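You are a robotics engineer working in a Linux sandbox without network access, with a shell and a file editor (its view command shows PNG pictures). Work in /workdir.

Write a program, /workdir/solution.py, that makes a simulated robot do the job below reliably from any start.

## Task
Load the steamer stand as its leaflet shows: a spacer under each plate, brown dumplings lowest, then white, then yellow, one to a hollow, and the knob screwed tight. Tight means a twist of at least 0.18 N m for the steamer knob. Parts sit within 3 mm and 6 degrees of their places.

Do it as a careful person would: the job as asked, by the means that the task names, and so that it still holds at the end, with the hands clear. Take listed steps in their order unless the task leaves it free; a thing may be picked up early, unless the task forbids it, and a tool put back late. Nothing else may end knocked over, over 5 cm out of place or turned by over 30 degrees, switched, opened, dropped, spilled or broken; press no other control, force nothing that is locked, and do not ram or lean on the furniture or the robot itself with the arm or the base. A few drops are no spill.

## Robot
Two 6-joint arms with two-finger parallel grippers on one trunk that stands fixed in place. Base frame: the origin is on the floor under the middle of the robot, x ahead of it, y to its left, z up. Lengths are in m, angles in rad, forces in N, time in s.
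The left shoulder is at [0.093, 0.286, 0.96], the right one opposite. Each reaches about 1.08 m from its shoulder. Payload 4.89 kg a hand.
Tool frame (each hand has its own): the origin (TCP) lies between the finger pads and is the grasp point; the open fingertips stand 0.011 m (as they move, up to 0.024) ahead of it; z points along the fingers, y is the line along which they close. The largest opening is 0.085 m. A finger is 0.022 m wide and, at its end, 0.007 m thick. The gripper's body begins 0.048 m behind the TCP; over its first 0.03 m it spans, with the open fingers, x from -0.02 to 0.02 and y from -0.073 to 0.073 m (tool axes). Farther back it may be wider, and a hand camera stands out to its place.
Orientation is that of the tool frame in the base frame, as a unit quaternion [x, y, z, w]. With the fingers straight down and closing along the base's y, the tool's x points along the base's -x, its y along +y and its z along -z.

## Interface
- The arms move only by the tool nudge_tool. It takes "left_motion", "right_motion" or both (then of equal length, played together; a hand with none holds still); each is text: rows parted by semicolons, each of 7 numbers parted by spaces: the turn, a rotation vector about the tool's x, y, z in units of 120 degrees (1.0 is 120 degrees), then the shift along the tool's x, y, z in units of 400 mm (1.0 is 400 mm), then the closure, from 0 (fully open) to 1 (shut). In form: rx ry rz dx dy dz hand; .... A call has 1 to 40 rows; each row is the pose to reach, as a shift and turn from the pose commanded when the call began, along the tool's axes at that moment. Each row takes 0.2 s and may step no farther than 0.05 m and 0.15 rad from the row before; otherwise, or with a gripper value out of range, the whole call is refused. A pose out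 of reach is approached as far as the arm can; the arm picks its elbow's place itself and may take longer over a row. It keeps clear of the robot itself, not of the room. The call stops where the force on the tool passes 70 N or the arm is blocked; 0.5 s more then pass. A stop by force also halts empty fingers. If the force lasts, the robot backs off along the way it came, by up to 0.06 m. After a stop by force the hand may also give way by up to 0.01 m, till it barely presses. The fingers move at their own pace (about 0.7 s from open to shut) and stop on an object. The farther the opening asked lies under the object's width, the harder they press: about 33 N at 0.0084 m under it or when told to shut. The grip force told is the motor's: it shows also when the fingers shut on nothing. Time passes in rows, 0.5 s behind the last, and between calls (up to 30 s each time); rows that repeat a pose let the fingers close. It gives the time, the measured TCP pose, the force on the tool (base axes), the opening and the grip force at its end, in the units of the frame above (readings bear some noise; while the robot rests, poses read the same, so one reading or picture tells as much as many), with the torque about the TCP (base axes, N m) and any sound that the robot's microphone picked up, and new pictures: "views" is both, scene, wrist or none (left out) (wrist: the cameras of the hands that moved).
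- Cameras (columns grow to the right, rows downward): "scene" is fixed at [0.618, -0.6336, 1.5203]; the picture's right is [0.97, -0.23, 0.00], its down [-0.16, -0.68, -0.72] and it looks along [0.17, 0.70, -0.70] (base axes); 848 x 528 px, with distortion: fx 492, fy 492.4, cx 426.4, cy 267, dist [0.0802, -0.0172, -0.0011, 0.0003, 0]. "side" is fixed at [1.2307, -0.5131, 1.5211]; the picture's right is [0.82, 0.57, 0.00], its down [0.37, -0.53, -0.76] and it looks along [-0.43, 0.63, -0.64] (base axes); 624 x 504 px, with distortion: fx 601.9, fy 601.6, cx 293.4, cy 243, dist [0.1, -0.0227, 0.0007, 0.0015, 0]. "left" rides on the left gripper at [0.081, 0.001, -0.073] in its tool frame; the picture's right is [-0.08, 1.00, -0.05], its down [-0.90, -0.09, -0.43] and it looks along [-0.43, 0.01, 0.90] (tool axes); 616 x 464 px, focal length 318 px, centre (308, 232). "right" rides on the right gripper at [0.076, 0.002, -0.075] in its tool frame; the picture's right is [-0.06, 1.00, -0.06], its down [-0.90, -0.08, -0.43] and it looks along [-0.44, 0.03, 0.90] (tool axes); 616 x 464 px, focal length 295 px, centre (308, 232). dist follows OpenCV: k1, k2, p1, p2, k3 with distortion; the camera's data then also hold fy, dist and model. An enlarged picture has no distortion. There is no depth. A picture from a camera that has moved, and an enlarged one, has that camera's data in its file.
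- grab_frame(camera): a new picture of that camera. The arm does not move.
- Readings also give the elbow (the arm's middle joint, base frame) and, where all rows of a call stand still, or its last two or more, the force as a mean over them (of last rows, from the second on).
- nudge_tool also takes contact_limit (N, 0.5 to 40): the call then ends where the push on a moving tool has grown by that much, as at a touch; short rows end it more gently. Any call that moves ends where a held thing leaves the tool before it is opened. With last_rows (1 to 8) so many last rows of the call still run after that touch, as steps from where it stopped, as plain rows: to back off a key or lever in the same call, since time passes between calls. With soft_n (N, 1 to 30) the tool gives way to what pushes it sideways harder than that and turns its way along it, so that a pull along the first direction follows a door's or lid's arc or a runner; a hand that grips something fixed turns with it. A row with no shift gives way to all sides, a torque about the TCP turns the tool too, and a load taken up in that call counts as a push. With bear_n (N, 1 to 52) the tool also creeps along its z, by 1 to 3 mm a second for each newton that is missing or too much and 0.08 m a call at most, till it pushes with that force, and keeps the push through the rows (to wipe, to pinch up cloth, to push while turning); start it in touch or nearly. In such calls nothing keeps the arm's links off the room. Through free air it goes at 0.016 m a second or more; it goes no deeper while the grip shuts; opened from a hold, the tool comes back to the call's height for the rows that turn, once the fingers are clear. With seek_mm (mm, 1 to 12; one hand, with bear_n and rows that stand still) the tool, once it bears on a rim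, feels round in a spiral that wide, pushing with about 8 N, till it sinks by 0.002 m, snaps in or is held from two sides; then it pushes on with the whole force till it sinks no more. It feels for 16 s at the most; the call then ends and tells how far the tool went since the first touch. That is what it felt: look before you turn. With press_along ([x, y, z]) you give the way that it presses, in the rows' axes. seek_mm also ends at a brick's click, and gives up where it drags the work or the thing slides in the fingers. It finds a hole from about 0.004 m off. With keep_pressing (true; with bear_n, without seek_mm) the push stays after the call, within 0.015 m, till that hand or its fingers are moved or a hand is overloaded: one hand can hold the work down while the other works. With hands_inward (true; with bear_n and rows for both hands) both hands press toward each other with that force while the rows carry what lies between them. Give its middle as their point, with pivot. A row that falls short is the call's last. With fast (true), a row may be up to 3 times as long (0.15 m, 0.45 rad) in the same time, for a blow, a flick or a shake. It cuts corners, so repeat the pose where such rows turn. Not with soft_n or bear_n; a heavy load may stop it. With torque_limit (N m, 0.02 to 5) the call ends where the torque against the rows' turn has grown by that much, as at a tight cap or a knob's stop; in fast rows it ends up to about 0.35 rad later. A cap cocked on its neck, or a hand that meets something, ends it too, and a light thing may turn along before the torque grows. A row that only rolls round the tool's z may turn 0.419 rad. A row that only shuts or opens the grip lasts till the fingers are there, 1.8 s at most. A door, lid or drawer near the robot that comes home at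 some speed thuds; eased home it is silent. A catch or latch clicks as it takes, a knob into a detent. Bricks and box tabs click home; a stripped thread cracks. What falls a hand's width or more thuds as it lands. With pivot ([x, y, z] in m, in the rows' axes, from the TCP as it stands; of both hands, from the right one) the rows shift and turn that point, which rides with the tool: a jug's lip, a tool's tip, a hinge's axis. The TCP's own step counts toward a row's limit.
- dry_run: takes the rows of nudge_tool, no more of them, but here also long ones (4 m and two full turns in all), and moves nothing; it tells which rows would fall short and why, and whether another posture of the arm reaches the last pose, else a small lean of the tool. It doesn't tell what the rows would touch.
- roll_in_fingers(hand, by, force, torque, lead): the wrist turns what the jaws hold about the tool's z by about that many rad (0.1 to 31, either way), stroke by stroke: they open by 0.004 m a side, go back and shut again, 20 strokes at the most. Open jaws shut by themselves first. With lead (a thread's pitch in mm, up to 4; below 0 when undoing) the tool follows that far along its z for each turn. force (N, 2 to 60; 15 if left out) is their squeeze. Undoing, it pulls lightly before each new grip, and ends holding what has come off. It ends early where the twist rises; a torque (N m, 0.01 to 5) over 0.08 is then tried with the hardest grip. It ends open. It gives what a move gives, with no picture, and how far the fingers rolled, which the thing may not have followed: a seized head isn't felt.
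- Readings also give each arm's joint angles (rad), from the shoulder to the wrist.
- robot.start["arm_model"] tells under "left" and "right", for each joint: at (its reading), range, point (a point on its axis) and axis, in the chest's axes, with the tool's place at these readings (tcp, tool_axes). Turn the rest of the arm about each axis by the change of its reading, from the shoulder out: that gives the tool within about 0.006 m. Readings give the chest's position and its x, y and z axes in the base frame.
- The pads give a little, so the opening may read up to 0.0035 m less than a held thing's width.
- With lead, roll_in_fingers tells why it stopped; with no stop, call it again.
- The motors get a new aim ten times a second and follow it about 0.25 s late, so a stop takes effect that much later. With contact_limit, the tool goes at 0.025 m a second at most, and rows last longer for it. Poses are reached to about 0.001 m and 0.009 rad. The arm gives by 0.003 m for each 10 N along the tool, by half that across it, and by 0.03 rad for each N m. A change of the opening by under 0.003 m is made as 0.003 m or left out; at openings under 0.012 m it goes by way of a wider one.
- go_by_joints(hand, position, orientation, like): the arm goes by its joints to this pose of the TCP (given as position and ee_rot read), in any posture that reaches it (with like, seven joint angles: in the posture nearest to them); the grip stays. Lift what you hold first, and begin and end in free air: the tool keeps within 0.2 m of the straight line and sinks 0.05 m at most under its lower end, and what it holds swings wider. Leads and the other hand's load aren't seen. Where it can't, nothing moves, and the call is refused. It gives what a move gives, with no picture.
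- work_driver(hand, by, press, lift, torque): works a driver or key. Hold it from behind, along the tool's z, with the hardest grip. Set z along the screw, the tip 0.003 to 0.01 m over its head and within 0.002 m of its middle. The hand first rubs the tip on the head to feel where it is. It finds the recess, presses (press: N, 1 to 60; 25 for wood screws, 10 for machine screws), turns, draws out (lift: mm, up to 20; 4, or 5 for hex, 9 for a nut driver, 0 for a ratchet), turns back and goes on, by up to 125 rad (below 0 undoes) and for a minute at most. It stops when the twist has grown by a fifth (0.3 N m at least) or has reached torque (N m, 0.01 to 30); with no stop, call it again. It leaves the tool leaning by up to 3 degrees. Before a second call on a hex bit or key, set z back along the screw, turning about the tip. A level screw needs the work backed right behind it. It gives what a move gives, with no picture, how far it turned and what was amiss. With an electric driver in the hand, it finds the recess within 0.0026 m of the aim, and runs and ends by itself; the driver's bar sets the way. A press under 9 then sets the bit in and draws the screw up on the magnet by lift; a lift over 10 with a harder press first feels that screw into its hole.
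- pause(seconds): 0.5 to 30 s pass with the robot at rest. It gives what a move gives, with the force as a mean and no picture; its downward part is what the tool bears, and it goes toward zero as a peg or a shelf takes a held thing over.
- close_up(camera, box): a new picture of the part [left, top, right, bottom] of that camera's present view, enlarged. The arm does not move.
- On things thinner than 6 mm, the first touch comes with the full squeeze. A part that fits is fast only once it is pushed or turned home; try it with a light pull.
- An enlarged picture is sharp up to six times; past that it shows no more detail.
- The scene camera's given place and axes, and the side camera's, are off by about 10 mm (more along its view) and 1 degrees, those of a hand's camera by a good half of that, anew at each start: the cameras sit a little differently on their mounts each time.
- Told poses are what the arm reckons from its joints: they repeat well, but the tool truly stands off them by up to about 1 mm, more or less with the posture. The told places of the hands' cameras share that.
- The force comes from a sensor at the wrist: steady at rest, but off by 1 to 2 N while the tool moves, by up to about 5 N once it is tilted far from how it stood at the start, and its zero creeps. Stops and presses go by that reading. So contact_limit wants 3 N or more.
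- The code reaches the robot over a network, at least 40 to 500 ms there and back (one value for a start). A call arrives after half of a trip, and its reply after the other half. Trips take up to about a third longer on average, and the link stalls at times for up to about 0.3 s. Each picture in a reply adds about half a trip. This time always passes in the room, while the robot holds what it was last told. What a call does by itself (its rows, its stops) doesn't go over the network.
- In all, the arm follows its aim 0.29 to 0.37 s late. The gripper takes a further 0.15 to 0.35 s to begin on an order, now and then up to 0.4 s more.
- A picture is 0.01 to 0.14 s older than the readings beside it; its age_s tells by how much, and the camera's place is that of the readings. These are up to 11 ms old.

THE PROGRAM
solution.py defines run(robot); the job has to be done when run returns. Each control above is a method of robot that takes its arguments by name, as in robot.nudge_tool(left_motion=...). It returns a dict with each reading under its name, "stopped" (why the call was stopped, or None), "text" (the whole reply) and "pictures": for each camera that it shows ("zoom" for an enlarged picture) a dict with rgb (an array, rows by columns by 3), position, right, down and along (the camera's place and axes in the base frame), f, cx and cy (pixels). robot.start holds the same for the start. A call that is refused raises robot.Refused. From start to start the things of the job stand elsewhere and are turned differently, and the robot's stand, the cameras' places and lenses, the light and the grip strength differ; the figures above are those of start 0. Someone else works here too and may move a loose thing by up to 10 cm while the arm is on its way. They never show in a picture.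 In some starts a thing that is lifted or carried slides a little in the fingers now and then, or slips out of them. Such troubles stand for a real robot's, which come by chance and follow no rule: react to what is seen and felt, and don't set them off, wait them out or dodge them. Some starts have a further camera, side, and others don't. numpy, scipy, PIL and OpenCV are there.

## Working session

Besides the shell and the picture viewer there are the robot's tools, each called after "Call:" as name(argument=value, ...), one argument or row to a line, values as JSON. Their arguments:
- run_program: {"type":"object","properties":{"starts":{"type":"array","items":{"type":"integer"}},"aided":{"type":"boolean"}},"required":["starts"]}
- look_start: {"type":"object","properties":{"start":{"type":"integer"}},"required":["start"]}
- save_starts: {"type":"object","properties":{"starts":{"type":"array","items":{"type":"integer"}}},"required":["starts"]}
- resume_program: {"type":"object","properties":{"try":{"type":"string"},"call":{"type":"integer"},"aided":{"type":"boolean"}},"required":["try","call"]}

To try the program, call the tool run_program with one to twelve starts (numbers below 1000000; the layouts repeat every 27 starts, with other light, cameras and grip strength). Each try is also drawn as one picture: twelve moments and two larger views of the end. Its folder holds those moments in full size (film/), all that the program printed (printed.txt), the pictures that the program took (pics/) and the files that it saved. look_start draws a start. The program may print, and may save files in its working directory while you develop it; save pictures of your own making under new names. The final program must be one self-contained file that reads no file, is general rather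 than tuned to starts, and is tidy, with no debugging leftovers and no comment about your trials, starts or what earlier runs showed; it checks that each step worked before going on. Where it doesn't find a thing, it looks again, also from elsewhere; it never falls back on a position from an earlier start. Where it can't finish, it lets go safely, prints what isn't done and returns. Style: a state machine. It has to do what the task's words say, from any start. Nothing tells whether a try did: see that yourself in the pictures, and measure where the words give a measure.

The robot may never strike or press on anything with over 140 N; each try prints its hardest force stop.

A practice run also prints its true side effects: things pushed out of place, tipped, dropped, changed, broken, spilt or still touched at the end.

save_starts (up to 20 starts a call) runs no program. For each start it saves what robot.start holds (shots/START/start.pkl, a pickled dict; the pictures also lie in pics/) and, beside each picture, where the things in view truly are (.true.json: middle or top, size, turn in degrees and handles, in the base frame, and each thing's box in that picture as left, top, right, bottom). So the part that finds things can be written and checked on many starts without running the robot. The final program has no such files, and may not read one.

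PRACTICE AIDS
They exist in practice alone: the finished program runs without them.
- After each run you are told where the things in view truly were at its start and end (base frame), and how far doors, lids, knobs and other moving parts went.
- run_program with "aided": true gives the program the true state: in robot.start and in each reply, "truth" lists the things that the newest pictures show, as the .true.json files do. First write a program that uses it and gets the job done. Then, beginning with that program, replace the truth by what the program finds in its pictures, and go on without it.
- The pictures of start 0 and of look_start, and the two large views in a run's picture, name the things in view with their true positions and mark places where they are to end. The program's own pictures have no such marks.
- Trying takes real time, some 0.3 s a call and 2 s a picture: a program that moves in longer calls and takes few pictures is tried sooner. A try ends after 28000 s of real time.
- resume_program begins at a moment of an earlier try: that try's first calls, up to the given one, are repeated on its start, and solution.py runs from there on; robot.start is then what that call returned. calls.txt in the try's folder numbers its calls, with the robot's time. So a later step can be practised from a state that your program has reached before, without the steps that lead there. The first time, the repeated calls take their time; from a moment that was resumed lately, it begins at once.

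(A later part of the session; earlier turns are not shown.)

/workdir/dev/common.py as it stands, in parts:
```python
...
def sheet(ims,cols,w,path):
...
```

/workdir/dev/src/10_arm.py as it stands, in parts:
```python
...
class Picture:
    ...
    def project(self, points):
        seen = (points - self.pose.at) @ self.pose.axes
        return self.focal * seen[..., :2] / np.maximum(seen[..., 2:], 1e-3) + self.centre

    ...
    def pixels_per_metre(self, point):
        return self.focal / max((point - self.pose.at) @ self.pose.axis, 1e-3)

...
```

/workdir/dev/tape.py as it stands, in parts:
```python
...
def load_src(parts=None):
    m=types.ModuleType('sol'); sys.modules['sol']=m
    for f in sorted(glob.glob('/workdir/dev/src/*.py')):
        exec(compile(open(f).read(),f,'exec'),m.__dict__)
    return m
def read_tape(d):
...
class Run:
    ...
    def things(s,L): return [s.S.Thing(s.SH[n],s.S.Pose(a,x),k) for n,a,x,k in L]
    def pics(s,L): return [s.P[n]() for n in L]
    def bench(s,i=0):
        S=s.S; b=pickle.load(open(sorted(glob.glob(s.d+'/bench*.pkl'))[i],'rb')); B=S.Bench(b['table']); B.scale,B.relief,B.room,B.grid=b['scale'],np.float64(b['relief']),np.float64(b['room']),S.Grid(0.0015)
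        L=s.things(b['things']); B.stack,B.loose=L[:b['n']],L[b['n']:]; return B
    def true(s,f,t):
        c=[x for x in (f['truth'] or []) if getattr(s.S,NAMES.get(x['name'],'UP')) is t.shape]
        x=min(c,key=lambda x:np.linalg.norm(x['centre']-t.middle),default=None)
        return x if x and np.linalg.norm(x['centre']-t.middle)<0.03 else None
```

```bash
cd /workdir/dev && cat build.sh ed.py hook.py hook2.py x4.py; ls; ls /workdir /workdir/runs 2>/dev/null | tail -30
```

```text
#!/bin/bash
cd /workdir/dev
if [ "$1" = final ]; then cat src/*.py > ../solution.py; else cat src/*.py hook.py hook2.py "$@" > ../solution.py; fi
python -m py_compile ../solution.py && wc -l ../solution.py
class Ed:
    def __init__(s,f): s.f='/workdir/dev/'+f; s.s=open(s.f).read()
    def __enter__(s): return s
    def __exit__(s,t,*a):
        if t is None: open(s.f,'w').write(s.s)
    def rep(s,a,b):
        assert a in s.s,('missing',a); s.s=s.s.replace(a,b)
    def span(s,a,b,new):
        i=s.s.index(a); j=s.s.index(b,i+1) if b else len(s.s); s.s=s.s[:i]+new+s.s[j:]

# ======================= dev hook
import pickle as _pk, time as _time, sys as _sys
np.set_printoptions(precision=4, suppress=True, linewidth=200)
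_LOG=open('log.txt','w')
def log(*a):
    print(*a,file=_LOG); _LOG.flush()
class Tap:
    """records every call and reply"""
    def __init__(s,r):
        s._r=r; s.start=r.start; s.Refused=r.Refused; s._f=open('tape.pkl','wb'); s.n=0; s.truth=r.start.get('truth'); s._dump('start',{},r.start)
    def _dump(s,name,kw,rep):
        rep=dict(rep)
        if rep.get('pictures'): rep['pictures']={k:{a:b for a,b in p.items() if a!='rgb'} for k,p in rep['pictures'].items()}
        _pk.dump((s.n,name,kw,rep),s._f); s._f.flush()
    def __getattr__(s,name):
        def f(**kw):
            rep=getattr(s._r,name)(**kw); s.n+=1; s._dump(name,kw,rep)
            if rep.get('truth'): s.truth=rep['truth']
            extra=[x[:150] for x in rep['text'].split('\n') if not x.startswith(('left_','right_','time_s','chest','left joints','right joints','taken')) and 'times; it has' not in x]
            if extra: log('   #%d %s t=%s:'%(s.n,name,rep.get('time_s')),' | '.join(x.split('; the commanded')[0] for x in extra))
            return rep
        return f

import traceback as _tb
_NAMES={'steamer stand':STAND,'spacer tube':SPACER,'steamer plate':PLATE,'jaggery dumpling':BROWN,'rice dumpling':WHITE,'saffron dumpling':YELLOW,'steamer knob':KNOB}
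_G={'state':'','k':0}
def _overlay(p,things,others,size=308):
    c=p.project(np.mean([t.middle for t in things],0)); r=min(max(max(t.extent for t in things)*p.pixels_per_metre(things[0].middle)*1.5,4),310); k=size/(2*r); o=np.clip(c,[r,min(r,232)],[616-r,max(464-r,232)])-r
    im=cv2.warpAffine(np.ascontiguousarray(p.rgb[...,::-1]),np.array([[k,0,-k*o[0]],[0,k,-k*o[1]]]),(size,size),flags=cv2.INTER_LINEAR)
    im=(255*(im/255.)**0.8).astype(np.uint8)
    for t in things:
        P,N=t.outline(p); v=visible(P,p,list(things)+list(others))
        for u in (p.project(P[v])-o)*k: cv2.circle(im,tuple(int(x) for x in np.round(u*16)),14,(255,255,0),-1,cv2.LINE_AA,4)
    return im
def _vs_truth(t):
    c=[x for x in (_G['tap'].truth or []) if _NAMES.get(x['name']) is t.shape]
    if not c: return ''
    x=min(c,key=lambda x:norm(np.array(x['centre'])-t.middle)); d=(t.middle-x['centre'])*1e3
    return 'truth: d=%s tilt=%s'%(np.round(d,1),x.get('tilt')) if norm(d)<40 else ''
_fit0=Fit.__init__
def _fit(self,things,pictures,rows,others=(),*a,**kw):
    _fit0(self,things,pictures,rows,others,*a,**kw); _G['k']+=1; t=self.thing
    log('  fit%d %s%s q=%.2f at %s moved %s tilt %.1f'%(_G['k'],t.shape.name[:6],'+%d'%(len(things)-1) if len(things)>1 else '',self.quality,np.round(t.middle,4),np.round((t.middle-things[0].middle)*1e3,1),t.pose.tilt/DEG),_vs_truth(t))
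    if pictures: cv2.imwrite('f%03d_%s_%s.jpg'%(_G['k'],_G['state'],t.shape.name[:5]),np.hstack([_overlay(p,self.things,others) for p in pictures[:2]]))
    ser=lambda L:[(x.shape.name,x.pose.at,x.pose.axes,x.scale) for x in L]
    _pk.dump(dict(k=_G['k'],state=_G['state'],things=ser(things),others=ser(others),rows=rows,pics=[p.n for p in pictures],out=ser(self.things),q=self.quality,truth=_G['tap'].truth),_G['fits']); _G['fits'].flush()
Fit.__init__=_fit
_pic0=Picture.__init__
def _pic(self,*a): _pic0(self,*a); self.n=_G['tap'].n
Picture.__init__=_pic
def _wrap(name):
    f=getattr(Job,name)
    def g(self):
        _G['state']=name; t=_time.process_time(); log('%s  #%d t=%s'%(name.upper(),_G['tap'].n,self.body.readings['time_s']))
        try: r=f(self)
        except Exception as e: log('  !!',repr(e) if isinstance(e,Setback) else _tb.format_exc()); raise
        finally:
            if name in('calibrate','survey') and self.bench:
                b=self.bench; _pk.dump(dict(table=b.table,scale=b.scale,relief=np.float16(b.relief),room=np.float16(b.room),n=len(b.stack),things=[(x.shape.name,x.pose.at,x.pose.axes,x.scale) for x in b.things()],arms=[(a.mount_error.at,a.mount_error.axes,a.joint_errors,a.mount.at,a.mount.axes,a.table_colour) for a in self.body.arms]),open('bench%04d.pkl'%_G['tap'].n,'wb'))
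        e=self.errand
        if name=='plan' and e: log('  ',e.arm.name,e.thing.shape.name,np.round(e.thing.middle,3),'att',np.round(attitude_angles(e.pick.axes)/DEG),'load' if e.loads else 'aside %s'%np.round(e.seats[0],3),'cpu %.1f'%(_time.process_time()-t))
        if name in('grasp','carry','lower'): log('   gap %.1f squeeze %.1f force %s att %s'%(e.arm.gap()*1e3,e.arm.squeeze(),e.arm.reading('ft_force'),np.round(attitude_angles(e.arm.pose().axes)/DEG,1)))
        return r
    setattr(Job,name,g)
for _s in State:
    if _s is not State.DONE: _wrap(_s.name.lower())
_DROPS={}
def _carry(self,f=Job.carry):
    e=self.errand; k=(e.thing.shape.name[0],len(self.bench.stack))
    if e.loads and k[1] in _DROPS:
        h=_DROPS.pop(k[1]); arm=e.arm; log('  INJECTED DROP',k,h)
        if h<0: self.travel(arm,arm.aim().at_height(self.bench.crown.top[2]-h+0.03).shifted(level(self.bench.stand.middle-e.thing.middle)+(0.02,-0.045,0)))
        else: arm.move(arm.aim().shifted(UP*(h-0.025)))
        arm.move(arm.aim().turned(turn(arm.aim().axes[:,1]*-0.5),arm.aim().at))
        arm.move(arm.aim().shifted((-0.01,0.01,0.01)),opening=e.thing.width+0.006,step=0.005); self.measure_hold()
    return f(self)
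Job.carry=_carry
def run(robot):
    _G['tap']=Tap(robot); _G['fits']=open('fits.pkl','wb')
    try: Job(_G['tap']).run()
    except Exception as e: log(_tb.format_exc()); print('CRASH',repr(e))

_run0=run
def run(robot):
    k=int(robot.start['left_position'][0]*1e4)%3
    _DROPS.update([{1:0.06,3:0.06,5:-0.03,9:0.06,15:0.05},{7:-0.06,10:-0.03,16:-0.02,19:0.06},{2:0.08,11:0.1,13:0.1,17:0.1,19:0.04}][k]); log('drops',_DROPS); _run0(robot)
build.sh
cache
cal006.pkl
cal006j.pkl
cal1.py
cal2.py
cal3.py
common.py
e1.py
e2.py
e3.py
e4.py
e5.py
e6.py
ed.py
geo.py
hook.py
hook2.py
lg.py
lib0.py
show.py
sm.py
sq.py
sq2.py
src
src_bak1
t1.py
t10.py
t11.py
t12.py
t13.py
t14.py
t15.py
t16.py
t17.py
t18.py
t19.py
t2.py
t20.py
t21.py
t22.py
t3.py
t4.py
t5.py
t6.py
t7.py
t8.py
t9.py
tape.py
tp.py
tr.py
x1.py
x2.py
x3.py
x4.py
xs.py
019_start17
019_start2
020_start2
022_start1
022_start2
023_start15
023_start17
023_start22
023_start4
024_start17
025_start17
026_start17
027_start17
028_start10
028_start11
028_start12
028_start13
028_start17
028_start4
029_start12
030_start12
031_start12
031_start14
031_start16
032_start18
032_start19
032_start21
032_start23
032_start25
032_start26
```

```bash
cd /workdir/dev && cat sm.py lg.py tape.py t11.py t20.py t21.py; python sm.py '032*'
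```

```text
# one-paragraph summary of each run's log
import sys,glob,re
for d in [x for a in sys.argv[1:] for x in sorted(glob.glob('/workdir/runs/'+a))]:
    out=[]; st=''
    for l in open(d+'/log.txt'):
        m=re.match(r'([A-Z_]+)  #(\d+) t=(.*)',l)
        if m:
            st,n,t=m.groups()
            if st in('SURVEY','EXAMINE','PUT_BACK','SCREW','TIGHTEN','WITHDRAW'): out.append(st[:3]+('#'+n if st!='EXAMINE' else ''))
        m=re.match(r'   (left|right) (\w+).*att \[(.*?)\] (load|aside)',l)
        if m: out.append(m[1][0].upper()+m[2][:2]+('>' if m[4]=='aside' else ''))
        if '!!' in l: out.append('!!#%s '%n+l.strip()[12:-2])
        if 'INJECTED' in l: out.append('DROP')
        if 'went since' in l: out.append('seek')
        if 'torque grew' in l: out.append('tq')
        if 'Error' in l: out.append(l.strip())
    print(d.split('/')[-1],'t='+t,' '.join(out))
import sys,glob,re
d=glob.glob('/workdir/runs/'+sys.argv[1])[0]; a,b=int(sys.argv[2]),int(sys.argv[3]); pat=sys.argv[4] if len(sys.argv)>4 else ''; n=0
for l in open(d+'/log.txt'):
    m=re.match(r'([A-Z_]+)  #(\d+)',l)
    if m: n=int(m[2])
    if a<=n<=b and (m or re.search(pat,l)): print(re.sub(' +',' ',l.rstrip())[:190])
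from common import *
import types,sys
def load_src(parts=None):
    m=types.ModuleType('sol'); sys.modules['sol']=m
    for f in sorted(glob.glob('/workdir/dev/src/*.py')):
        exec(compile(open(f).read(),f,'exec'),m.__dict__)
    return m
def read_tape(d):
    T=[];f=open(d+'/tape.pkl','rb')
    while True:
        try: T.append(pickle.load(f))
        except Exception: break
    files=sorted((x for x in glob.glob(d+'/pics/*.png') if not os.path.basename(x).startswith('000_')),key=lambda x:int(os.path.basename(x).split('_')[0]))
    k=0
    for n,name,kw,rep in T:
        for c,p in (rep.get('pictures') or {}).items():
            if name=='start': p['file']=f'{d}/pics/000_{c}.png'
            else:
                while k<len(files) and not files[k].endswith(f'_{c}.png'): k+=1
                p['file']=files[k] if k<len(files) else None;k+=1
    return T
def withrgb(p): return dict(p,rgb=cv2.imread(p['file'])[...,::-1])
def offline(S,d):
    """body + list of (n, Picture maker)"""
    T=read_tape(d); st=dict(T[0][3]); st['pictures']={c:withrgb(p) for c,p in st['pictures'].items()}
    body=S.Body(types.SimpleNamespace(start=st)); P={}; rd=st
    for n,name,kw,rep in T[1:]:
        if 'left_position' in rep: rd=rep
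        if rep.get('pictures') and 'camera' in kw:
            def mk(rd=rd,kw=kw,rep=rep):
                body.readings=rd; p=S.Picture(getattr(body,kw['camera']),withrgb(list(rep['pictures'].values())[0])); p.truth=rep.get('truth'); return p
            P[n]=mk
    return body,P,T
def calibrated(S,d):
    body,P,T=offline(S,d); pics=[P[n]() for n in sorted(P)[:16]]; c=f'/workdir/dev/cache/{os.path.basename(d)}.pkl'
    if not os.path.exists(c):
        z=np.mean([S.table_height_by_parallax(pics[k],pics[k+2],0.77) for k in(0,1)]); z,e=S.calibrate(body.arms,pics,z)
        pickle.dump((z,[(a.mount_error,a.joint_errors,a.mount) for a in body.arms]),open(c,'wb'))
    z,A=pickle.load(open(c,'rb'))
    for a,v in zip(body.arms,A): a.mount_error,a.joint_errors,a.mount=v
    for p in pics: p.correct()
    return body,pics,z,P,T
NAMES={'steamer stand':'STAND','spacer tube':'SPACER','steamer plate':'PLATE','jaggery dumpling':'BROWN','rice dumpling':'WHITE','saffron dumpling':'YELLOW','steamer knob':'KNOB'}
def true_things(S,tr,k=None):
    k=k or [t for t in tr if t['name']=='steamer stand'][0]['size'][2]/0.1907
    return [S.Thing(getattr(S,NAMES[t['name']]),S.Pose([*t['centre'][:2],t['foot_top_z'][0]],S.turn(S.UP*t['yaw']*S.DEG)),k) for t in tr if t['name'] in NAMES]
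def overlay(S,p,things,others=(),crop=None,size=300,text=None):
    im=np.ascontiguousarray(p.rgb[...,::-1]); o=np.zeros(2); k=1
    if crop:
        c=p.project(things[0].middle); r=max(things[0].extent*p.pixels_per_metre(things[0].middle)*crop,4); k=size/(2*r); o=c-r
        im=cv2.warpAffine(im,np.array([[k,0,-k*o[0]],[0,k,-k*o[1]]]),(size,size),flags=cv2.INTER_CUBIC)
    im=gam(im,0.8)
    for t in things:
        P,N=t.outline(p); v=S.visible(P,p,list(things)+list(others))
        for u in (p.project(P[v])-o)*k: cv2.circle(im,tuple(int(x) for x in np.round(u*16)),20,(255,255,0),-1,cv2.LINE_AA,4)
    if text: cv2.putText(im,text,(4,24 if not crop else 16),0,0.8 if not crop else 0.5,(0,255,255),2 if not crop else 1)
    return im
def read_pk(f):
    f=open(f,'rb'); L=[]
    while True:
        try: L.append(pickle.load(f))
        except Exception: return L
class Run:
    def __init__(s,S,d):
        s.S=S; s.d=d=glob.glob('/workdir/runs/'+d)[0] if not d.startswith('/') else d; s.body,s.P,s.T=offline(S,d); s.SH={x.name:x for x in (S.STAND,S.SPACER,S.PLATE,S.KNOB,*S.DUMPLINGS)}
        s.b=b=pickle.load(open(sorted(glob.glob(d+'/bench*.pkl'))[0],'rb'))
        for a,v in zip(s.body.arms,b['arms']): a.mount_error,a.joint_errors,a.mount,a.table_colour=S.Pose(*v[:2]),v[2],S.Pose(*v[3:5]),v[5]
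        s.fits={f['k']:f for f in read_pk(d+'/fits.pkl')}; s.name=d.split('start')[-1]
    def things(s,L): return [s.S.Thing(s.SH[n],s.S.Pose(a,x),k) for n,a,x,k in L]
    def pics(s,L): return [s.P[n]() for n in L]
    def bench(s,i=0):
        S=s.S; b=pickle.load(open(sorted(glob.glob(s.d+'/bench*.pkl'))[i],'rb')); B=S.Bench(b['table']); B.scale,B.relief,B.room,B.grid=b['scale'],np.float64(b['relief']),np.float64(b['room']),S.Grid(0.0015)
        L=s.things(b['things']); B.stack,B.loose=L[:b['n']],L[b['n']:]; return B
    def true(s,f,t):
        c=[x for x in (f['truth'] or []) if getattr(s.S,NAMES.get(x['name'],'UP')) is t.shape]
        x=min(c,key=lambda x:np.linalg.norm(x['centre']-t.middle),default=None)
        return x if x and np.linalg.norm(x['centre']-t.middle)<0.03 else None
# redo the i-th survey of a run offline:  run:i ...
from tape import *
import time
S=load_src(); ims=[]
for a in sys.argv[1:]:
    d,i=a.split(':'); R=Run(S,d); i=int(i); B=R.bench(i); N=int(sorted(glob.glob(R.d+'/bench*.pkl'))[i][-8:-4])
    ns=[n for n,name,kw,rep in R.T if name=='grab_frame' and n<=N]; ns=ns[:22] if i==0 else ns[-20:]
    O=S.Overview(R.pics(ns),B.table); t0=time.time(); f0=S.Bench.identify_fallen; L=[]
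    def f(s,g,p):
        q,t=f0(s,g,p); L.append('%s %.2f %s t%.0f'%(t.shape.name[:2],q,np.round(t.middle,3),t.pose.tilt/S.DEG)); return q,t
    S.Bench.identify_fallen=f; B.survey(O); S.Bench.identify_fallen=f0
    print(a,'%.0fs'%(time.time()-t0),'missing',{s.name:B.missing(s) for s in R.SH.values() if B.missing(s)},'; '.join(L))
    for t in B.doubtful: ims+=[overlay(S,p,[t],B.things([t]),crop=2.5,text=a) for p in O.nearest_pictures(t.top,B.stack)[:3]]
if ims: sheet(ims,6,300,'/workdir/pics/a.png')
# offsets of loaded dumplings as inspected
from tape import *
out={}
for d in [x for a in sys.argv[1:] for x in sorted(glob.glob('/workdir/runs/'+a))]:
    for f in read_pk(d+'/fits.pkl'):
        n=f['things'][0][0]
        if f['state']=='inspect' and 'dump' in n and f['q']>0.55:
            o=np.linalg.norm(f['out'][0][1]-f['things'][0][1])*1e3; out.setdefault(n[:2],[]).append((o,f['q']))
            if o>2.3: print(d[-11:],f['k'],n[:2],'%.1f q%.2f'%(o,f['q']),end='; ')
print()
for k,v in out.items(): v=np.array(v); print(k,len(v),'off',np.round(np.percentile(v[:,0],[50,80,95,100]),1),'q',np.round(np.percentile(v[:,1],[0,5,50]),2))
# true offsets of loaded dumplings from the hollows' middles, at the end of aided runs
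from tape import *
out={}
for d in [x for a in sys.argv[1:] for x in sorted(glob.glob('/workdir/runs/'+a))]:
    tr=max([r['truth'] for n,_,_,r in read_tape(d)[-60:] if r.get('truth')][::-1],key=len)
    st=[t for t in tr if t['name']=='steamer stand'][0]; k=st['size'][2]/0.1907; H=[]
    for p in tr:
        if p['name']=='steamer plate' and np.linalg.norm(np.subtract(p['centre'],st['centre'])[:2])<0.004:
            H+=[np.array([p['centre'][0]+0.0437*k*np.cos(a),p['centre'][1]+0.0437*k*np.sin(a),p['foot_top_z'][0]+0.003*k]) for a in np.radians(p['yaw']+np.arange(4)*90)]
    for t in tr:
        if 'dumpling' in t['name'] and H:
            e=np.array(H)-[*t['centre'][:2],t['foot_top_z'][0]]; e=e[np.linalg.norm(e,axis=1).argmin()]*1e3; o=np.hypot(*e[:2])
            if np.linalg.norm(e)<12:
                out.setdefault(t['name'][:4],[]).append(o)
                if o>2.2 or t['tilt']>3: print(d[-11:],t['name'][:4],t['centre'],np.round(e,1),t['tilt'])
for k,v in out.items(): print(k,len(v),np.round(np.percentile(v,[50,80,95,100]),1))
032_start18 t=1717.2 Lst> Rsp Lpl DROP SUR#100 EXA EXA EXA Lpl Rbr Rbr Rbr Rbr> Lbr Lsp Lpl Rwh Rwh Rwh DROP SUR#412 EXA EXA Rwh Rwh> !!#488 the white dumpling is not in the fingers SUR#504 EXA Rwh> Rwh> EXA Rwh !!#593 the white dumpling is not seen in its place SUR#597 EXA EXA EXA !!#656 no arm can take a white dumpling SUR#656 EXA EXA Lwh> Lwh> EXA Rwh Rsp DROP SUR#784 EXA !!#826 no arm can take a spacer SUR#826 !!#860 no arm can take a spacer SUR#860 !!#894 no arm can take a spacer SUR#894 !!#928 no arm can take a spacer SUR#928 !!#962 no arm can take a spacer WIT#962
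032_start19 t=854.5 Rst> Rsp Lpl DROP SUR#102 EXA Lpl Rbr Rbr Rbr Rbr Rsp Lpl !!#302 the plate is not seen in its place SUR#308 EXA !!#350 no loose brown dumpling is seen SUR#350 !!#350 the stand is not seen SUR#380 !!#380 the stand is not seen SUR#410 !!#410 the stand is not seen SUR#440 !!#440 the stand is not seen WIT#470
032_start21 t=2636.4 Rst> Rkn> Rsp DROP SUR#92 EXA Rsp Lpl Rbr DROP SUR#205 EXA EXA Rbr Rbr Rbr DROP SUR#327 EXA EXA EXA EXA Rbr Rbr Rsp Lpl Rwh DROP SUR#510 EXA EXA Rwh Rwh Rwh Rwh !!#647 the white dumpling is not seen in its place SUR#651 EXA EXA Lwh> Lwh> EXA Lwh> Lwh> EXA Lwh> Lwh> EXA Lwh !!#805 no loose spacer is seen SUR#807 EXA Rsp> Rsp> EXA Rsp Lpl Rye DROP SUR#943 EXA Rye Rye Rye Rye> Rye> EXA Rye> Rye> EXA Rye> Rye> EXA Rye Rkn SCR#1166 TIG#1171 tq tq Rkn WIT#1185
032_start23 t=2675.3 Lst> Lsp Lpl Lbr Lbr Lbr Lbr Lsp DROP PUT#214 SUR#220 EXA EXA EXA Rsp Lpl Lwh Lwh DROP SUR#374 EXA Lwh> !!#427 the white dumpling is not in the fingers SUR#436 EXA Lwh Rwh Lwh> !!#528 the white dumpling is not in the fingers SUR#541 EXA Lwh> Lwh> EXA Lwh> Lwh> EXA Lwh> Lwh> EXA Lwh> Lwh> EXA Lwh> Lwh> EXA Lwh> Lwh> EXA Lwh Lsp Lpl Lye Lye DROP SUR#863 EXA Lye> Lye> EXA Lye Lye Rye Lkn DROP SUR#1022 EXA EXA !!#1072 no arm can take a yellow dumpling SUR#1072 EXA EXA !!#1123 no arm can take a yellow dumpling SUR#1123 EXA EXA !!#1173 no arm can take a yellow dumpling SUR#1173 EXA EXA EXA Lkn> Lkn> EXA Lkn> Lkn> EXA Lkn !!#1287 the stand is not seen PUT#1306 SUR#1312 !!#1312 the stand is not seen WIT#1342
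032_start25 t=1493.1 Lst> Rsp !!#65 the spacer is not in the fingers SUR#70 EXA Rsp !!#122 the spacer is not in the fingers SUR#127 EXA !!#161 the left arm did not arrive SUR#162 EXA Rsp Lpl DROP SUR#248 EXA EXA EXA Rsp seek seek seek !!#323 the spacer does not go down to its place PUT#329 SUR#335 EXA EXA EXA Rsp seek seek seek !!#409 the spacer does not go down to its place PUT#415 SUR#421 EXA EXA Rsp seek seek seek !!#487 the spacer does not go down to its place PUT#493 SUR#499 EXA !!#533 the left arm did not arrive SUR#534 EXA !!#568 the left arm did not arrive WIT#569
032_start26 t=3396.6 Lst> Rsp !!#60 the spacer is not in the fingers SUR#69 EXA Rsp Lpl Rbr Rbr Lbr Rbr Rsp DROP SUR#275 EXA EXA EXA Rsp Lpl !!#362 the plate is not in the fingers SUR#371 EXA EXA EXA Lpl Rwh Rwh DROP SUR#505 EXA EXA EXA EXA EXA Lwh !!#604 the white dumpling is not seen in its place SUR#608 EXA !!#642 the right arm did not arrive SUR#643 EXA EXA EXA EXA EXA EXA Lwh> Lwh> EXA Rwh Rwh Lwh> Lwh> EXA Lwh> Lwh> EXA Lwh> Lwh> EXA Lwh> Lwh> EXA Lwh> Lwh> EXA Lwh> Lwh> EXA Lwh> Lwh> EXA Lwh Lsp> Lsp> EXA Lsp> Lsp> EXA Lsp Lpl Rye !!#1126 the yellow dumpling is not seen in its place SUR#1130 Rye DROP SUR#1185 EXA EXA Lye !!#1234 the yellow dumpling is not in the fingers SUR#1251 EXA EXA Lye> Lye> EXA Lye Rye Rye Rkn DROP SUR#1409 !!#1443 no loose knob is seen SUR#1443 EXA EXA EXA !!#1496 no arm can take a yellow dumpling SUR#1496 !!#1496 the stand is not seen SUR#1526 !!#1526 the stand is not seen SUR#1556 !!#1556 the stand is not seen WIT#1586
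```

```bash
cd /workdir/dev && cat t22.py; python t21.py '031*' '032*' '028*' | tail -8; python - <<'E'
from tape import *
T=read_tape('/workdir/runs/031_start12')
tr=[r['truth'] for n,_,_,r in T if r.get('truth')][-5]
print(tr[0]); print([t['name'] for t in tr])
E
```

```text
from tape import *
from scipy.spatial.transform import Rotation as Ro
out={}
for d in [x for a in sys.argv[1:] for x in sorted(glob.glob('/workdir/runs/'+a))]:
    F=read_pk(d+'/fits.pkl'); T=read_tape(d); last=None
    for f in F:
        n=f['things'][0][0]
        if f['state']=='carry' and 'dump' in n and abs(f['rows'][:,:6]).max()<0.02: last=f
        if f['state']=='inspect' and 'dump' in n and f['q']>0.55 and last and np.linalg.norm((last['things'][0][1]-f['things'][0][1])[:2])<0.004:
            N=f['pics'][0]; calls=[t for t in T if N-8<t[0]<N and 'contact_limit' in t[2]]; _,_,kw,r=calls[-1]; h='left' if 'left_motion' in kw else 'right'
            A=Ro.from_quat(r[h+'_ee_rot']).as_matrix(); y=A[:,1]*(1,1,0); y/=np.linalg.norm(y); x=np.array([y[1],-y[0],0]); M=np.array([x,y,(0,0,1)])*1e3
            lean=np.degrees(np.arcsin(-A[2,0])); seat=f['things'][0][1]
            out.setdefault((n[:2],int(round(lean/8)*8)),[]).append(np.r_[(M@(f['out'][0][1]-seat))[:2],(M@(last['out'][0][1]-seat))[:2],(M@(last['out'][0][1]-last['things'][0][1]))]); last=None
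for k in sorted(out):
    v=np.array(out[k]); v=v[np.hypot(v[:,0],v[:,1])<4]
    if len(v): print(k,len(v),'final',np.round(v[:,:2].mean(0),1),'+-',np.round(v[:,:2].std(0),1),'held',np.round(v[:,2:4].mean(0),1),'+-',np.round(v[:,2:4].std(0),1),'held-assumed',np.round(v[:,4:].mean(0),1),'final-held sd',np.round((v[:,:2]-v[:,2:4]).std(0),1))
print(np.round(np.array(out['wh',0])[:,:2],1).tolist())
028_start13 rice [0.841, -0.049, 0.853] [0.7 2.6 0.2] 0
/028_start4 jagg [0.72, 0.016, 0.795] [-0.3  0.4 -0.2] 180
/028_start4 rice [0.78, 0.004, 0.849] [-2.4 -1.4 -0.2] 0
/028_start4 rice [0.787, 0.061, 0.849] [ 1.4 -2.4 -0.2] 0
/028_start4 saff [0.724, 0.013, 0.901] [-2.4  0.4 -0.2] 0
jagg 56 [0.9 1.4 1.6 1.8]
rice 52 [1.3 1.8 2.4 2.8]
saff 12 [0.8 1.9 2.3 2.5]
{'name': 'steamer stand', 'centre': [0.802, -0.031, 0.827], 'size': [0.126, 0.126, 0.178], 'yaw': 119.0, 'tilt': 0, 'foot_top_z': [0.738, 0.915]}
['steamer stand', 'spacer tube', 'steamer plate', 'jaggery dumpling', 'jaggery dumpling', 'jaggery dumpling', 'jaggery dumpling', 'spacer tube', 'steamer plate', 'rice dumpling', 'rice dumpling', 'rice dumpling', 'rice dumpling', 'spacer tube', 'steamer plate', 'saffron dumpling']
```

```bash
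cd /workdir/dev && python t22.py '031*' '032*' '028*' | cut -c1-230; python - <<'E'
from tape import *
T=read_tape('/workdir/runs/031_start12')
# tilt of whites while held
for n,name,kw,r in T:
    if r.get('truth') and 280<n<420:
        for t in r['truth']:
            if t['name']=='rice dumpling' and (t['tilt'] not in (0,180)): print(n,t['centre'],t['tilt'],end='; ')
E
```

```text
('br', -8) 15 final [-0.1 -0.3] +- [0.6 0.5] held [-0.4 -0.1] +- [0.5 0.6] held-assumed [0.1 0.1 0.1] final-held sd [0.6 0.8]
('br', 0) 5 final [0.1 0.1] +- [0.7 0.6] held [-0.1  0.4] +- [1.  0.9] held-assumed [-0.2  0.2  0.4] final-held sd [0.7 1. ]
('br', 8) 33 final [-0.1 -0.1] +- [0.6 0.7] held [-0.3  0.1] +- [0.9 0.6] held-assumed [-0.1 -0.1  0.2] final-held sd [1.  0.9]
('br', 16) 2 final [-0.7 -0.6] +- [0.1 0.2] held [-1.3  0.1] +- [0.7 1. ] held-assumed [-0.4  0.1  0.7] final-held sd [0.7 0.8]
('br', 24) 1 final [0.5 0.3] +- [0. 0.] held [0.1 0.7] +- [0. 0.] held-assumed [ 0.5 -0.1 -0.2] final-held sd [0. 0.]
('wh', -8) 6 final [0.1 0.2] +- [0.6 0.4] held [-0.   0.4] +- [0.4 0.4] held-assumed [0.2 0.2 0. ] final-held sd [0.4 0.8]
('wh', 0) 38 final [-0.2  0. ] +- [0.8 0.6] held [-0.2  0. ] +- [0.9 0.6] held-assumed [0. 0. 0.] final-held sd [0.7 0.6]
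('wh', 8) 7 final [1.1 0.2] +- [1.  0.7] held [0.3 0.8] +- [0.4 1.1] held-assumed [ 0.   0.2 -0.4] final-held sd [1.1 0.8]
('wh', 16) 1 final [-0.8  0.5] +- [0. 0.] held [-0.3  0. ] +- [0. 0.] held-assumed [-0.3 -0.2  0.7] final-held sd [0. 0.]
('wh', 24) 1 final [-0.7 -0.2] +- [0. 0.] held [-0.9 -0. ] +- [0. 0.] held-assumed [-0.6  0.1  0.5] final-held sd [0. 0.]
('ye', -16) 1 final [-0.2  0.2] +- [0. 0.] held [0.3 0.9] +- [0. 0.] held-assumed [-0.3  0.8  0.5] final-held sd [0. 0.]
('ye', -8) 1 final [-0.3 -2.4] +- [0. 0.] held [-0.5  1.8] +- [0. 0.] held-assumed [-0.5  0.3  1.1] final-held sd [0. 0.]
('ye', 0) 35 final [-0.4 -0.2] +- [0.9 0.9] held [-0.3 -0.1] +- [0.9 0.7] held-assumed [-0.2 -0.1  0.3] final-held sd [0.8 1.2]
('ye', 8) 4 final [-0.9 -0.5] +- [0.8 0.8] held [-0.6 -0.6] +- [0.7 0.4] held-assumed [-0.3 -0.6  0.6] final-held sd [0.7 0.6]
('ye', 16) 5 final [-0.7  0.4] +- [0.8 0.6] held [-0.4  0.6] +- [0.5 0.4] held-assumed [-0.   0.1  0.2] final-held sd [0.5 0.6]
('ye', 24) 1 final [-1.6 -0.8] +- [0. 0.] held [-2.3  0.1] +- [0. 0.] held-assumed [-1.   0.2  0.8] final-held sd [0. 0.]
[[-1.1, -0.2], [0.5, -0.5], [-0.3, 1.8], [0.2, -0.2], [-0.2, -0.5], [-1.6, -0.1], [0.5, 0.4], [-1.3, -0.0], [-1.5, 0.3], [-0.5, 0.4], [0.6, 0.7], [0.2, 0.5], [-0.9, 0.8], [-0.7, 0.1], [3.2, 3.2], [1.0, -0.5], [-1.3, 0.1], [0.3, 0.
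318 [0.782, 0.005, 0.881] 4; 319 [0.782, 0.005, 0.881] 4; 320 [0.782, 0.005, 0.881] 4; 321 [0.782, 0.005, 0.881] 4; 322 [0.782, 0.005, 0.881] 4; 323 [0.782, 0.005, 0.841] 4; 338 [0.822, -0.066, 0.882] 1; 339 [0.822, -0.066, 0.882] 1; 340 [0.822, -0.066, 0.882] 1; 341 [0.822, -0.066, 0.882] 1; 342 [0.822, -0.066, 0.882] 1; 343 [0.822, -0.066, 0.842] 1; 
```

```bash
cd /workdir/dev && python lg.py '031_start12' 290 345 | cut -c1-170
```

```text
CARRY #292 t=531.6
 fit154 white q=0.90 at [ 0.8381 -0.0104 0.8826] moved [-0.3 0.2 0.3] tilt 0.2 truth: d=[ 0.1 0.6 -0.4] tilt=0
 fit155 white q=0.90 at [ 0.8381 -0.0104 0.8827] moved [-0.3 0.2 0.4] tilt 0.2 truth: d=[ 0.1 0.6 -0.3] tilt=0
 fit156 stand+9 q=0.66 at [ 0.802 -0.0302 0.8266] moved [-0. -0.1 -0. ] tilt 0.0 truth: d=[ 1. -0.2 -0.4] tilt=0
 gap 29.5 squeeze 1.3 force [-0.7, -0.1, 0.0] att [14.5 -0. 0.1]
LOWER #298 t=541.7
 gap 29.5 squeeze 0.8 force [-1.0, -1.0, 0.4] att [14.5 -0. 0.1]
RELEASE #299 t=544.4
INSPECT #301 t=547.7
 fit157 white q=0.87 at [ 0.838 -0.0105 0.8392] moved [ 0.6 -0.4 -0. ] tilt 0.0 truth: d=[ 0. 0.5 -0.8] tilt=0
 fit158 white q=0.15 at [0.7807 0.0071 0.8392] moved [-1.3 1.8 -0. ] tilt 0.0
 fit159 white q=0.28 at [ 0.8183 -0.0648 0.8392] moved [-3.8 0.8 -0. ] tilt 0.0
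PLAN #303 t=547.7
 right white dumpling [ 0.788 -0.235 0.756] att [-0. -0. 0.] load cpu 1.1
APPROACH #303 t=547.7
 fit160 white q=0.97 at [ 0.7877 -0.2352 0.7559] moved [ 0.1 -0.4 0. ] tilt 0.0 truth: d=[ 0.7 -0.2 -0.1] tilt=0
GRASP #306 t=554.8
 fit161 white q=0.92 at [ 0.7877 -0.2351 0.7559] moved [-0. 0. 0.] tilt 0.0 truth: d=[ 0.7 -0.1 -0.1] tilt=0
 fit162 white q=0.88 at [ 0.7876 -0.235 0.7559] moved [-0.1 0.2 0. ] tilt 0.0 truth: d=[ 0.6 -0. -0.1] tilt=0
 fit163 white q=0.88 at [ 0.7882 -0.2351 0.7812] moved [0. 0.1 0. ] tilt 0.0 truth: d=[ 0.2 -0.1 0.2] tilt=0
 fit164 white q=0.88 at [ 0.7882 -0.2351 0.7812] moved [ 0. 0.2 -0. ] tilt 2.0 truth: d=[ 0.2 -0.1 0.2] tilt=0
 gap 29.2 squeeze 1.3 force [-0.4, -1.3, -0.7] att [ 0. -0.1 -0. ]
CARRY #317 t=569.3
 fit165 white q=0.79 at [0.7822 0.0057 0.8806] moved [ 0.1 0.5 -1. ] tilt 0.2 truth: d=[ 0.2 0.7 -0.4] tilt=4
 fit166 white q=0.80 at [0.7824 0.0052 0.8803] moved [ 0.3 0. -1.4] tilt 0.1 truth: d=[ 0.4 0.2 -0.7] tilt=4
 fit167 stand+10 q=0.69 at [ 0.8021 -0.0303 0.8266] moved [ 0.1 -0.2 -0. ] tilt 0.0 truth: d=[ 1.1 -0.3 -0.4] tilt=0
 gap 29.2 squeeze 2.1 force [-0.2, -0.8, 0.3] att [-30.7 0.1 -0.1]
LOWER #322 t=574.9
 gap 29.2 squeeze 1.4 force [-0.8, -0.2, 0.3] att [-30.7 0.1 -0.1]
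RELEASE #323 t=580.1
INSPECT #325 t=583.6
 fit168 white q=0.93 at [0.7828 0.0068 0.8392] moved [ 0.7 1.7 -0. ] tilt 0.0 truth: d=[-0.2 -0.2 0.2] tilt=0
 fit169 white q=0.21 at [ 0.8239 -0.0648 0.8392] moved [ 1.8 1. -0. ] tilt 0.0
PLAN #327 t=583.6
 right white dumpling [ 0.81 -0.307 0.756] att [-15. -0. 0.] load cpu 0.6
APPROACH #327 t=583.6
 fit170 white q=0.97 at [ 0.81 -0.3071 0.7559] moved [ 0.3 -0.1 0. ] tilt 0.0 truth: d=[ 0. -0.1 -0.1] tilt=0
GRASP #330 t=590.9
 fit171 white q=0.94 at [ 0.8101 -0.3071 0.7559] moved [ 0.1 -0. 0. ] tilt 0.0 truth: d=[ 0.1 -0.1 -0.1] tilt=0
 fit172 white q=0.93 at [ 0.8102 -0.3072 0.7559] moved [ 0.2 -0.1 0. ] tilt 0.0 truth: d=[ 0.2 -0.2 -0.1] tilt=0
 fit173 white q=0.84 at [ 0.8106 -0.3071 0.7816] moved [-0.1 0.1 0. ] tilt 0.5 truth: d=[ 0.6 -0.1 -0.4] tilt=0
 fit174 white q=0.85 at [ 0.8107 -0.3071 0.7816] moved [0. 0.1 0. ] tilt 1.8 truth: d=[ 0.7 -0.1 -0.4] tilt=0
 gap 29.5 squeeze 1.3 force [-0.5, -1.1, -0.5] att [-14.7 -0. -0.1]
CARRY #337 t=600.6
 fit175 white q=0.86 at [ 0.8222 -0.0656 0.8821] moved [0. 0.1 0.1] tilt 0.3 truth: d=[0.2 0.4 0.1] tilt=1
 fit176 white q=0.87 at [ 0.8221 -0.0655 0.8821] moved [-0. 0.1 0.1] tilt 3.7 truth: d=[0.1 0.5 0.1] tilt=1
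 fit177 stand+11 q=0.68 at [ 0.8019 -0.03 0.8266] moved [-0.2 0.3 -0. ] tilt 0.0 truth: d=[ 0.9 -0. -0.4] tilt=0
 gap 29.5 squeeze 1.1 force [-0.8, -1.1, 0.2] att [-30.5 0. 0.6]
LOWER #342 t=605.6
 gap 29.5 squeeze 1.2 force [0.1, -1.0, 0.4] att [-30.5 0. 0.6]
RELEASE #343 t=610.8
INSPECT #345 t=614.1
 fit178 white q=0.87 at [ 0.822 -0.0657 0.8392] moved [ 0.1 -0.3 -0. ] tilt 0.0 truth: d=[ 0. 0.3 -0.8] tilt=0
 fit179 spacer q=0.24 at [ 0.7963 -0.0326 0.8611] moved [-5.6 -2.6 -0. ] tilt 0.0
```

```bash
cd /workdir/dev && cat > t23.py <<'E'
# collect examine episodes: (run, pics, first guess, others, truth)
from tape import *
S=load_src()
def episodes(pats,name):
    for d in [x for a in pats for x in sorted(glob.glob('/workdir/runs/'+a))]:
        R=Run(S,d); seen=set()
        for k,f in R.fits.items():
            if f['state']=='examine' and f['things'][0][0].startswith(name) and abs(f['rows'][:,2]).max()>0.005 and tuple(f['pics']) not in seen:
                seen.add(tuple(f['pics'])); t=R.things(f['out'])[0]; x=R.true(f,t)
                if x: yield R,f,x
if __name__=='__main__':
    ims=[]
    for i,(R,f,x) in enumerate(episodes(['032*'],'white')):
        print(i,R.name,f['k'],x['centre'],x['tilt'],x['yaw'],x['foot_top_z'])
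        if i%5==0:
            t=R.things(f['out'])[0]
            for p in R.pics(f['pics']):
                c=p.project(t.middle); r=t.extent*p.pixels_per_metre(t.middle); k=200/(2*r); o=c-r
                ims.append(cv2.warpAffine(np.ascontiguousarray(p.rgb[...,::-1]),np.array([[k,0,-k*o[0]],[0,k,-k*o[1]]]),(200,200),flags=cv2.INTER_AREA))
    sheet(ims,8,200,'/workdir/pics/a.png')
E
python t23.py
```

```text
0 18 260 [0.87, -0.143, 0.769] 70 -121.0 [0.744, 0.793]
1 18 294 [0.871, -0.143, 0.769] 70 -117.0 [0.743, 0.794]
2 18 305 [0.675, -0.152, 0.764] 117 -38.0 [0.738, 0.789]
3 18 378 [0.81, -0.034, 0.851] 117 -86.0 [0.828, 0.873]
4 18 438 [0.81, -0.034, 0.851] 117 -86.0 [0.828, 0.873]
5 18 449 [0.683, -0.133, 0.764] 117 -61.0 [0.738, 0.789]
6 21 406 [0.806, -0.369, 0.755] 0 174.0 [0.74, 0.77]
7 21 540 [0.803, -0.064, 0.839] 0 -52.0 [0.824, 0.853]
8 21 551 [0.764, 0.056, 0.751] 70 21.0 [0.729, 0.773]
9 21 562 [0.772, 0.068, 0.75] 117 -157.0 [0.725, 0.776]
10 21 573 [0.767, 0.058, 0.751] 0 26.0 [0.736, 0.766]
11 23 277 [0.861, 0.155, 0.845] 78 -115.0 [0.823, 0.867]
12 23 307 [0.821, 0.577, 0.75] 70 136.0 [0.722, 0.778]
13 23 357 [0.822, 0.576, 0.75] 70 137.0 [0.722, 0.778]
14 23 368 [0.599, 0.239, 0.749] 117 131.0 [0.72, 0.778]
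15 23 379 [0.603, 0.244, 0.749] 157 101.0 [0.726, 0.773]
16 23 390 [0.622, 0.236, 0.749] 117 145.0 [0.724, 0.773]
17 23 401 [0.629, 0.223, 0.752] 38 2.0 [0.727, 0.776]
18 23 412 [0.617, 0.213, 0.75] 70 -30.0 [0.723, 0.777]
19 23 423 [0.619, 0.209, 0.75] 0 -83.0 [0.734, 0.766]
20 26 413 [0.756, 0.05, 0.861] 0 -41.0 [0.845, 0.876]
21 26 604 [0.728, 0.131, 0.851] 0 -70.0 [0.836, 0.866]
22 26 627 [0.647, 0.25, 0.762] 38 -14.0 [0.739, 0.786]
23 26 660 [0.64, 0.243, 0.762] 38 54.0 [0.739, 0.786]
24 26 673 [0.632, 0.239, 0.76] 70 140.0 [0.734, 0.787]
25 26 684 [0.635, 0.244, 0.76] 70 -98.0 [0.737, 0.783]
26 26 695 [0.637, 0.246, 0.76] 70 172.0 [0.734, 0.787]
27 26 706 [0.634, 0.236, 0.762] 38 133.0 [0.736, 0.788]
28 26 717 [0.645, 0.235, 0.762] 38 -163.0 [0.736, 0.788]
29 26 728 [0.632, 0.247, 0.76] 0 -77.0 [0.745, 0.776]
```

View /workdir/pics/a.png

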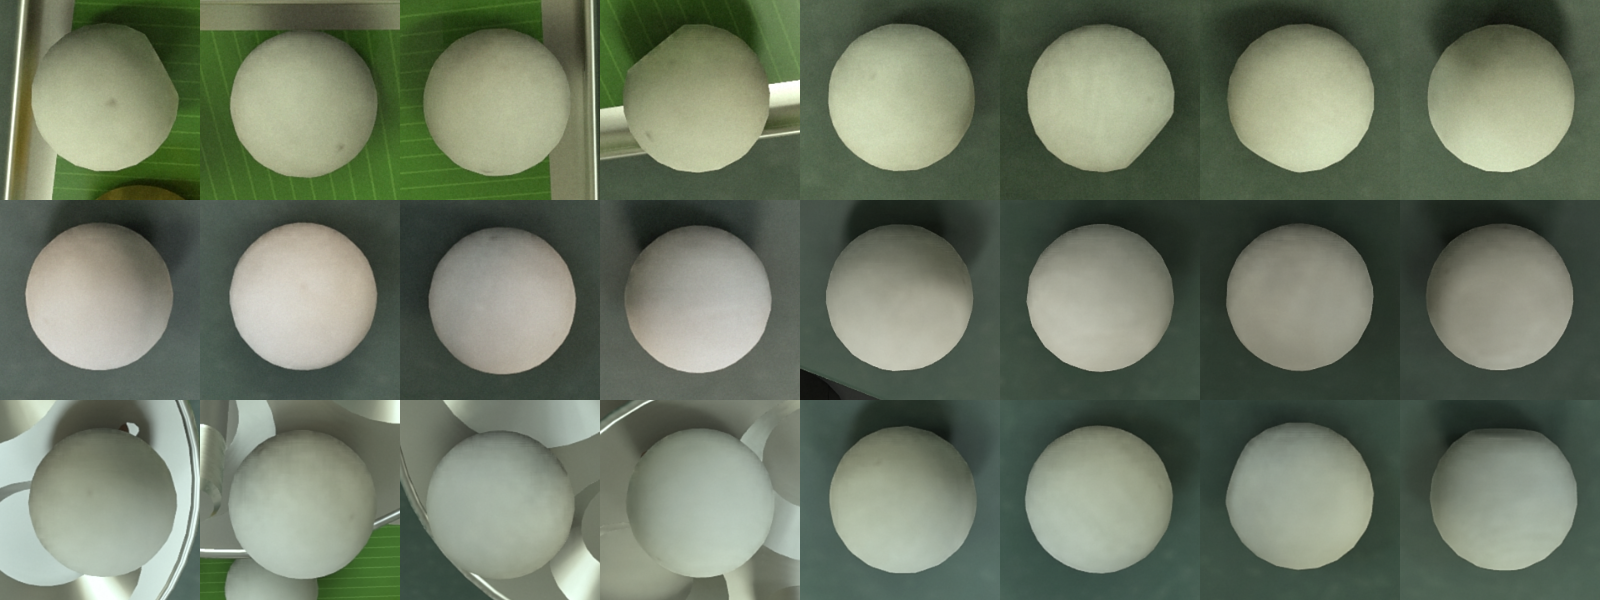

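```bash
cd /workdir/dev && python - <<'E'
from tape import *
S=load_src()
for d,a,b in (('032_start25',160,163),('032_start25',532,535),('032_start26',641,644)):
    T=read_tape('/workdir/runs/'+d)
    for n,name,kw,r in T:
        if a<=n<=b and 'left_position' in r:
            h='left' if 'left_motion' in kw else 'right'
            print(d,n,name,h,r['stopped'],r[h+'_position'],r[h+'_joint angles'],[x[:200] for x in r['text'].split('\n') if not x.startswith(('left','right','time','chest'))])
    R=Run(S,d); f=[x for x in sorted(glob.glob(R.d+'/bench*.pkl')) if int(x[-8:-4])<=b]; B=R.bench(len(f)-1); print([(t.shape.name[:2],np.round(t.middle,2).tolist()) for t in B.loose[-4:]])
E
```

```text
032_start25 162 nudge_tool left None [0.861, 0.2594, 1.0821] [0.0, 1.08, 0.0, 0.038, 1.011, 1.463, -2.368] []
032_start25 163 nudge_tool left None [0.6994, 0.4998, 1.0712] [-0.316, 0.443, 0.0, 1.173, 1.45, 1.618, -0.311] []
[('sp', [0.77, -0.03, 0.75]), ('sp', [1.16, 0.16, 0.76]), ('sp', [0.66, -0.27, 0.75]), ('kn', [0.64, -0.32, 0.76])]
032_start25 534 nudge_tool left None [0.8608, 0.2606, 1.0818] [-0.002, 1.066, 0.0, 0.066, 1.023, 1.461, -2.358] []
032_start25 535 nudge_tool left None [0.7006, 0.5006, 1.0724] [-0.314, 0.447, 0.0, 1.164, 1.445, 1.625, -0.309] []
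[('ye', [0.89, -0.14, 0.76]), ('sp', [0.84, -0.37, 0.75]), ('sp', [0.66, -0.27, 0.75]), ('sp', [1.16, 0.16, 0.76])]
032_start26 643 nudge_tool right None [0.864, -0.1664, 1.0846] [0.213, 1.091, 0.0, 0.054, 1.168, 1.808, 1.485] []
032_start26 644 nudge_tool left None [0.7001, 0.4986, 1.0748] [-0.311, 0.447, 0.0, 1.159, 1.436, 1.627, -0.307] []
[('wh', [1.04, 0.37, 0.77]), ('sp', [1.04, 0.39, 0.75]), ('sp', [1.26, -0.02, 0.76]), ('sp', [0.92, 0.36, 0.75])]
```

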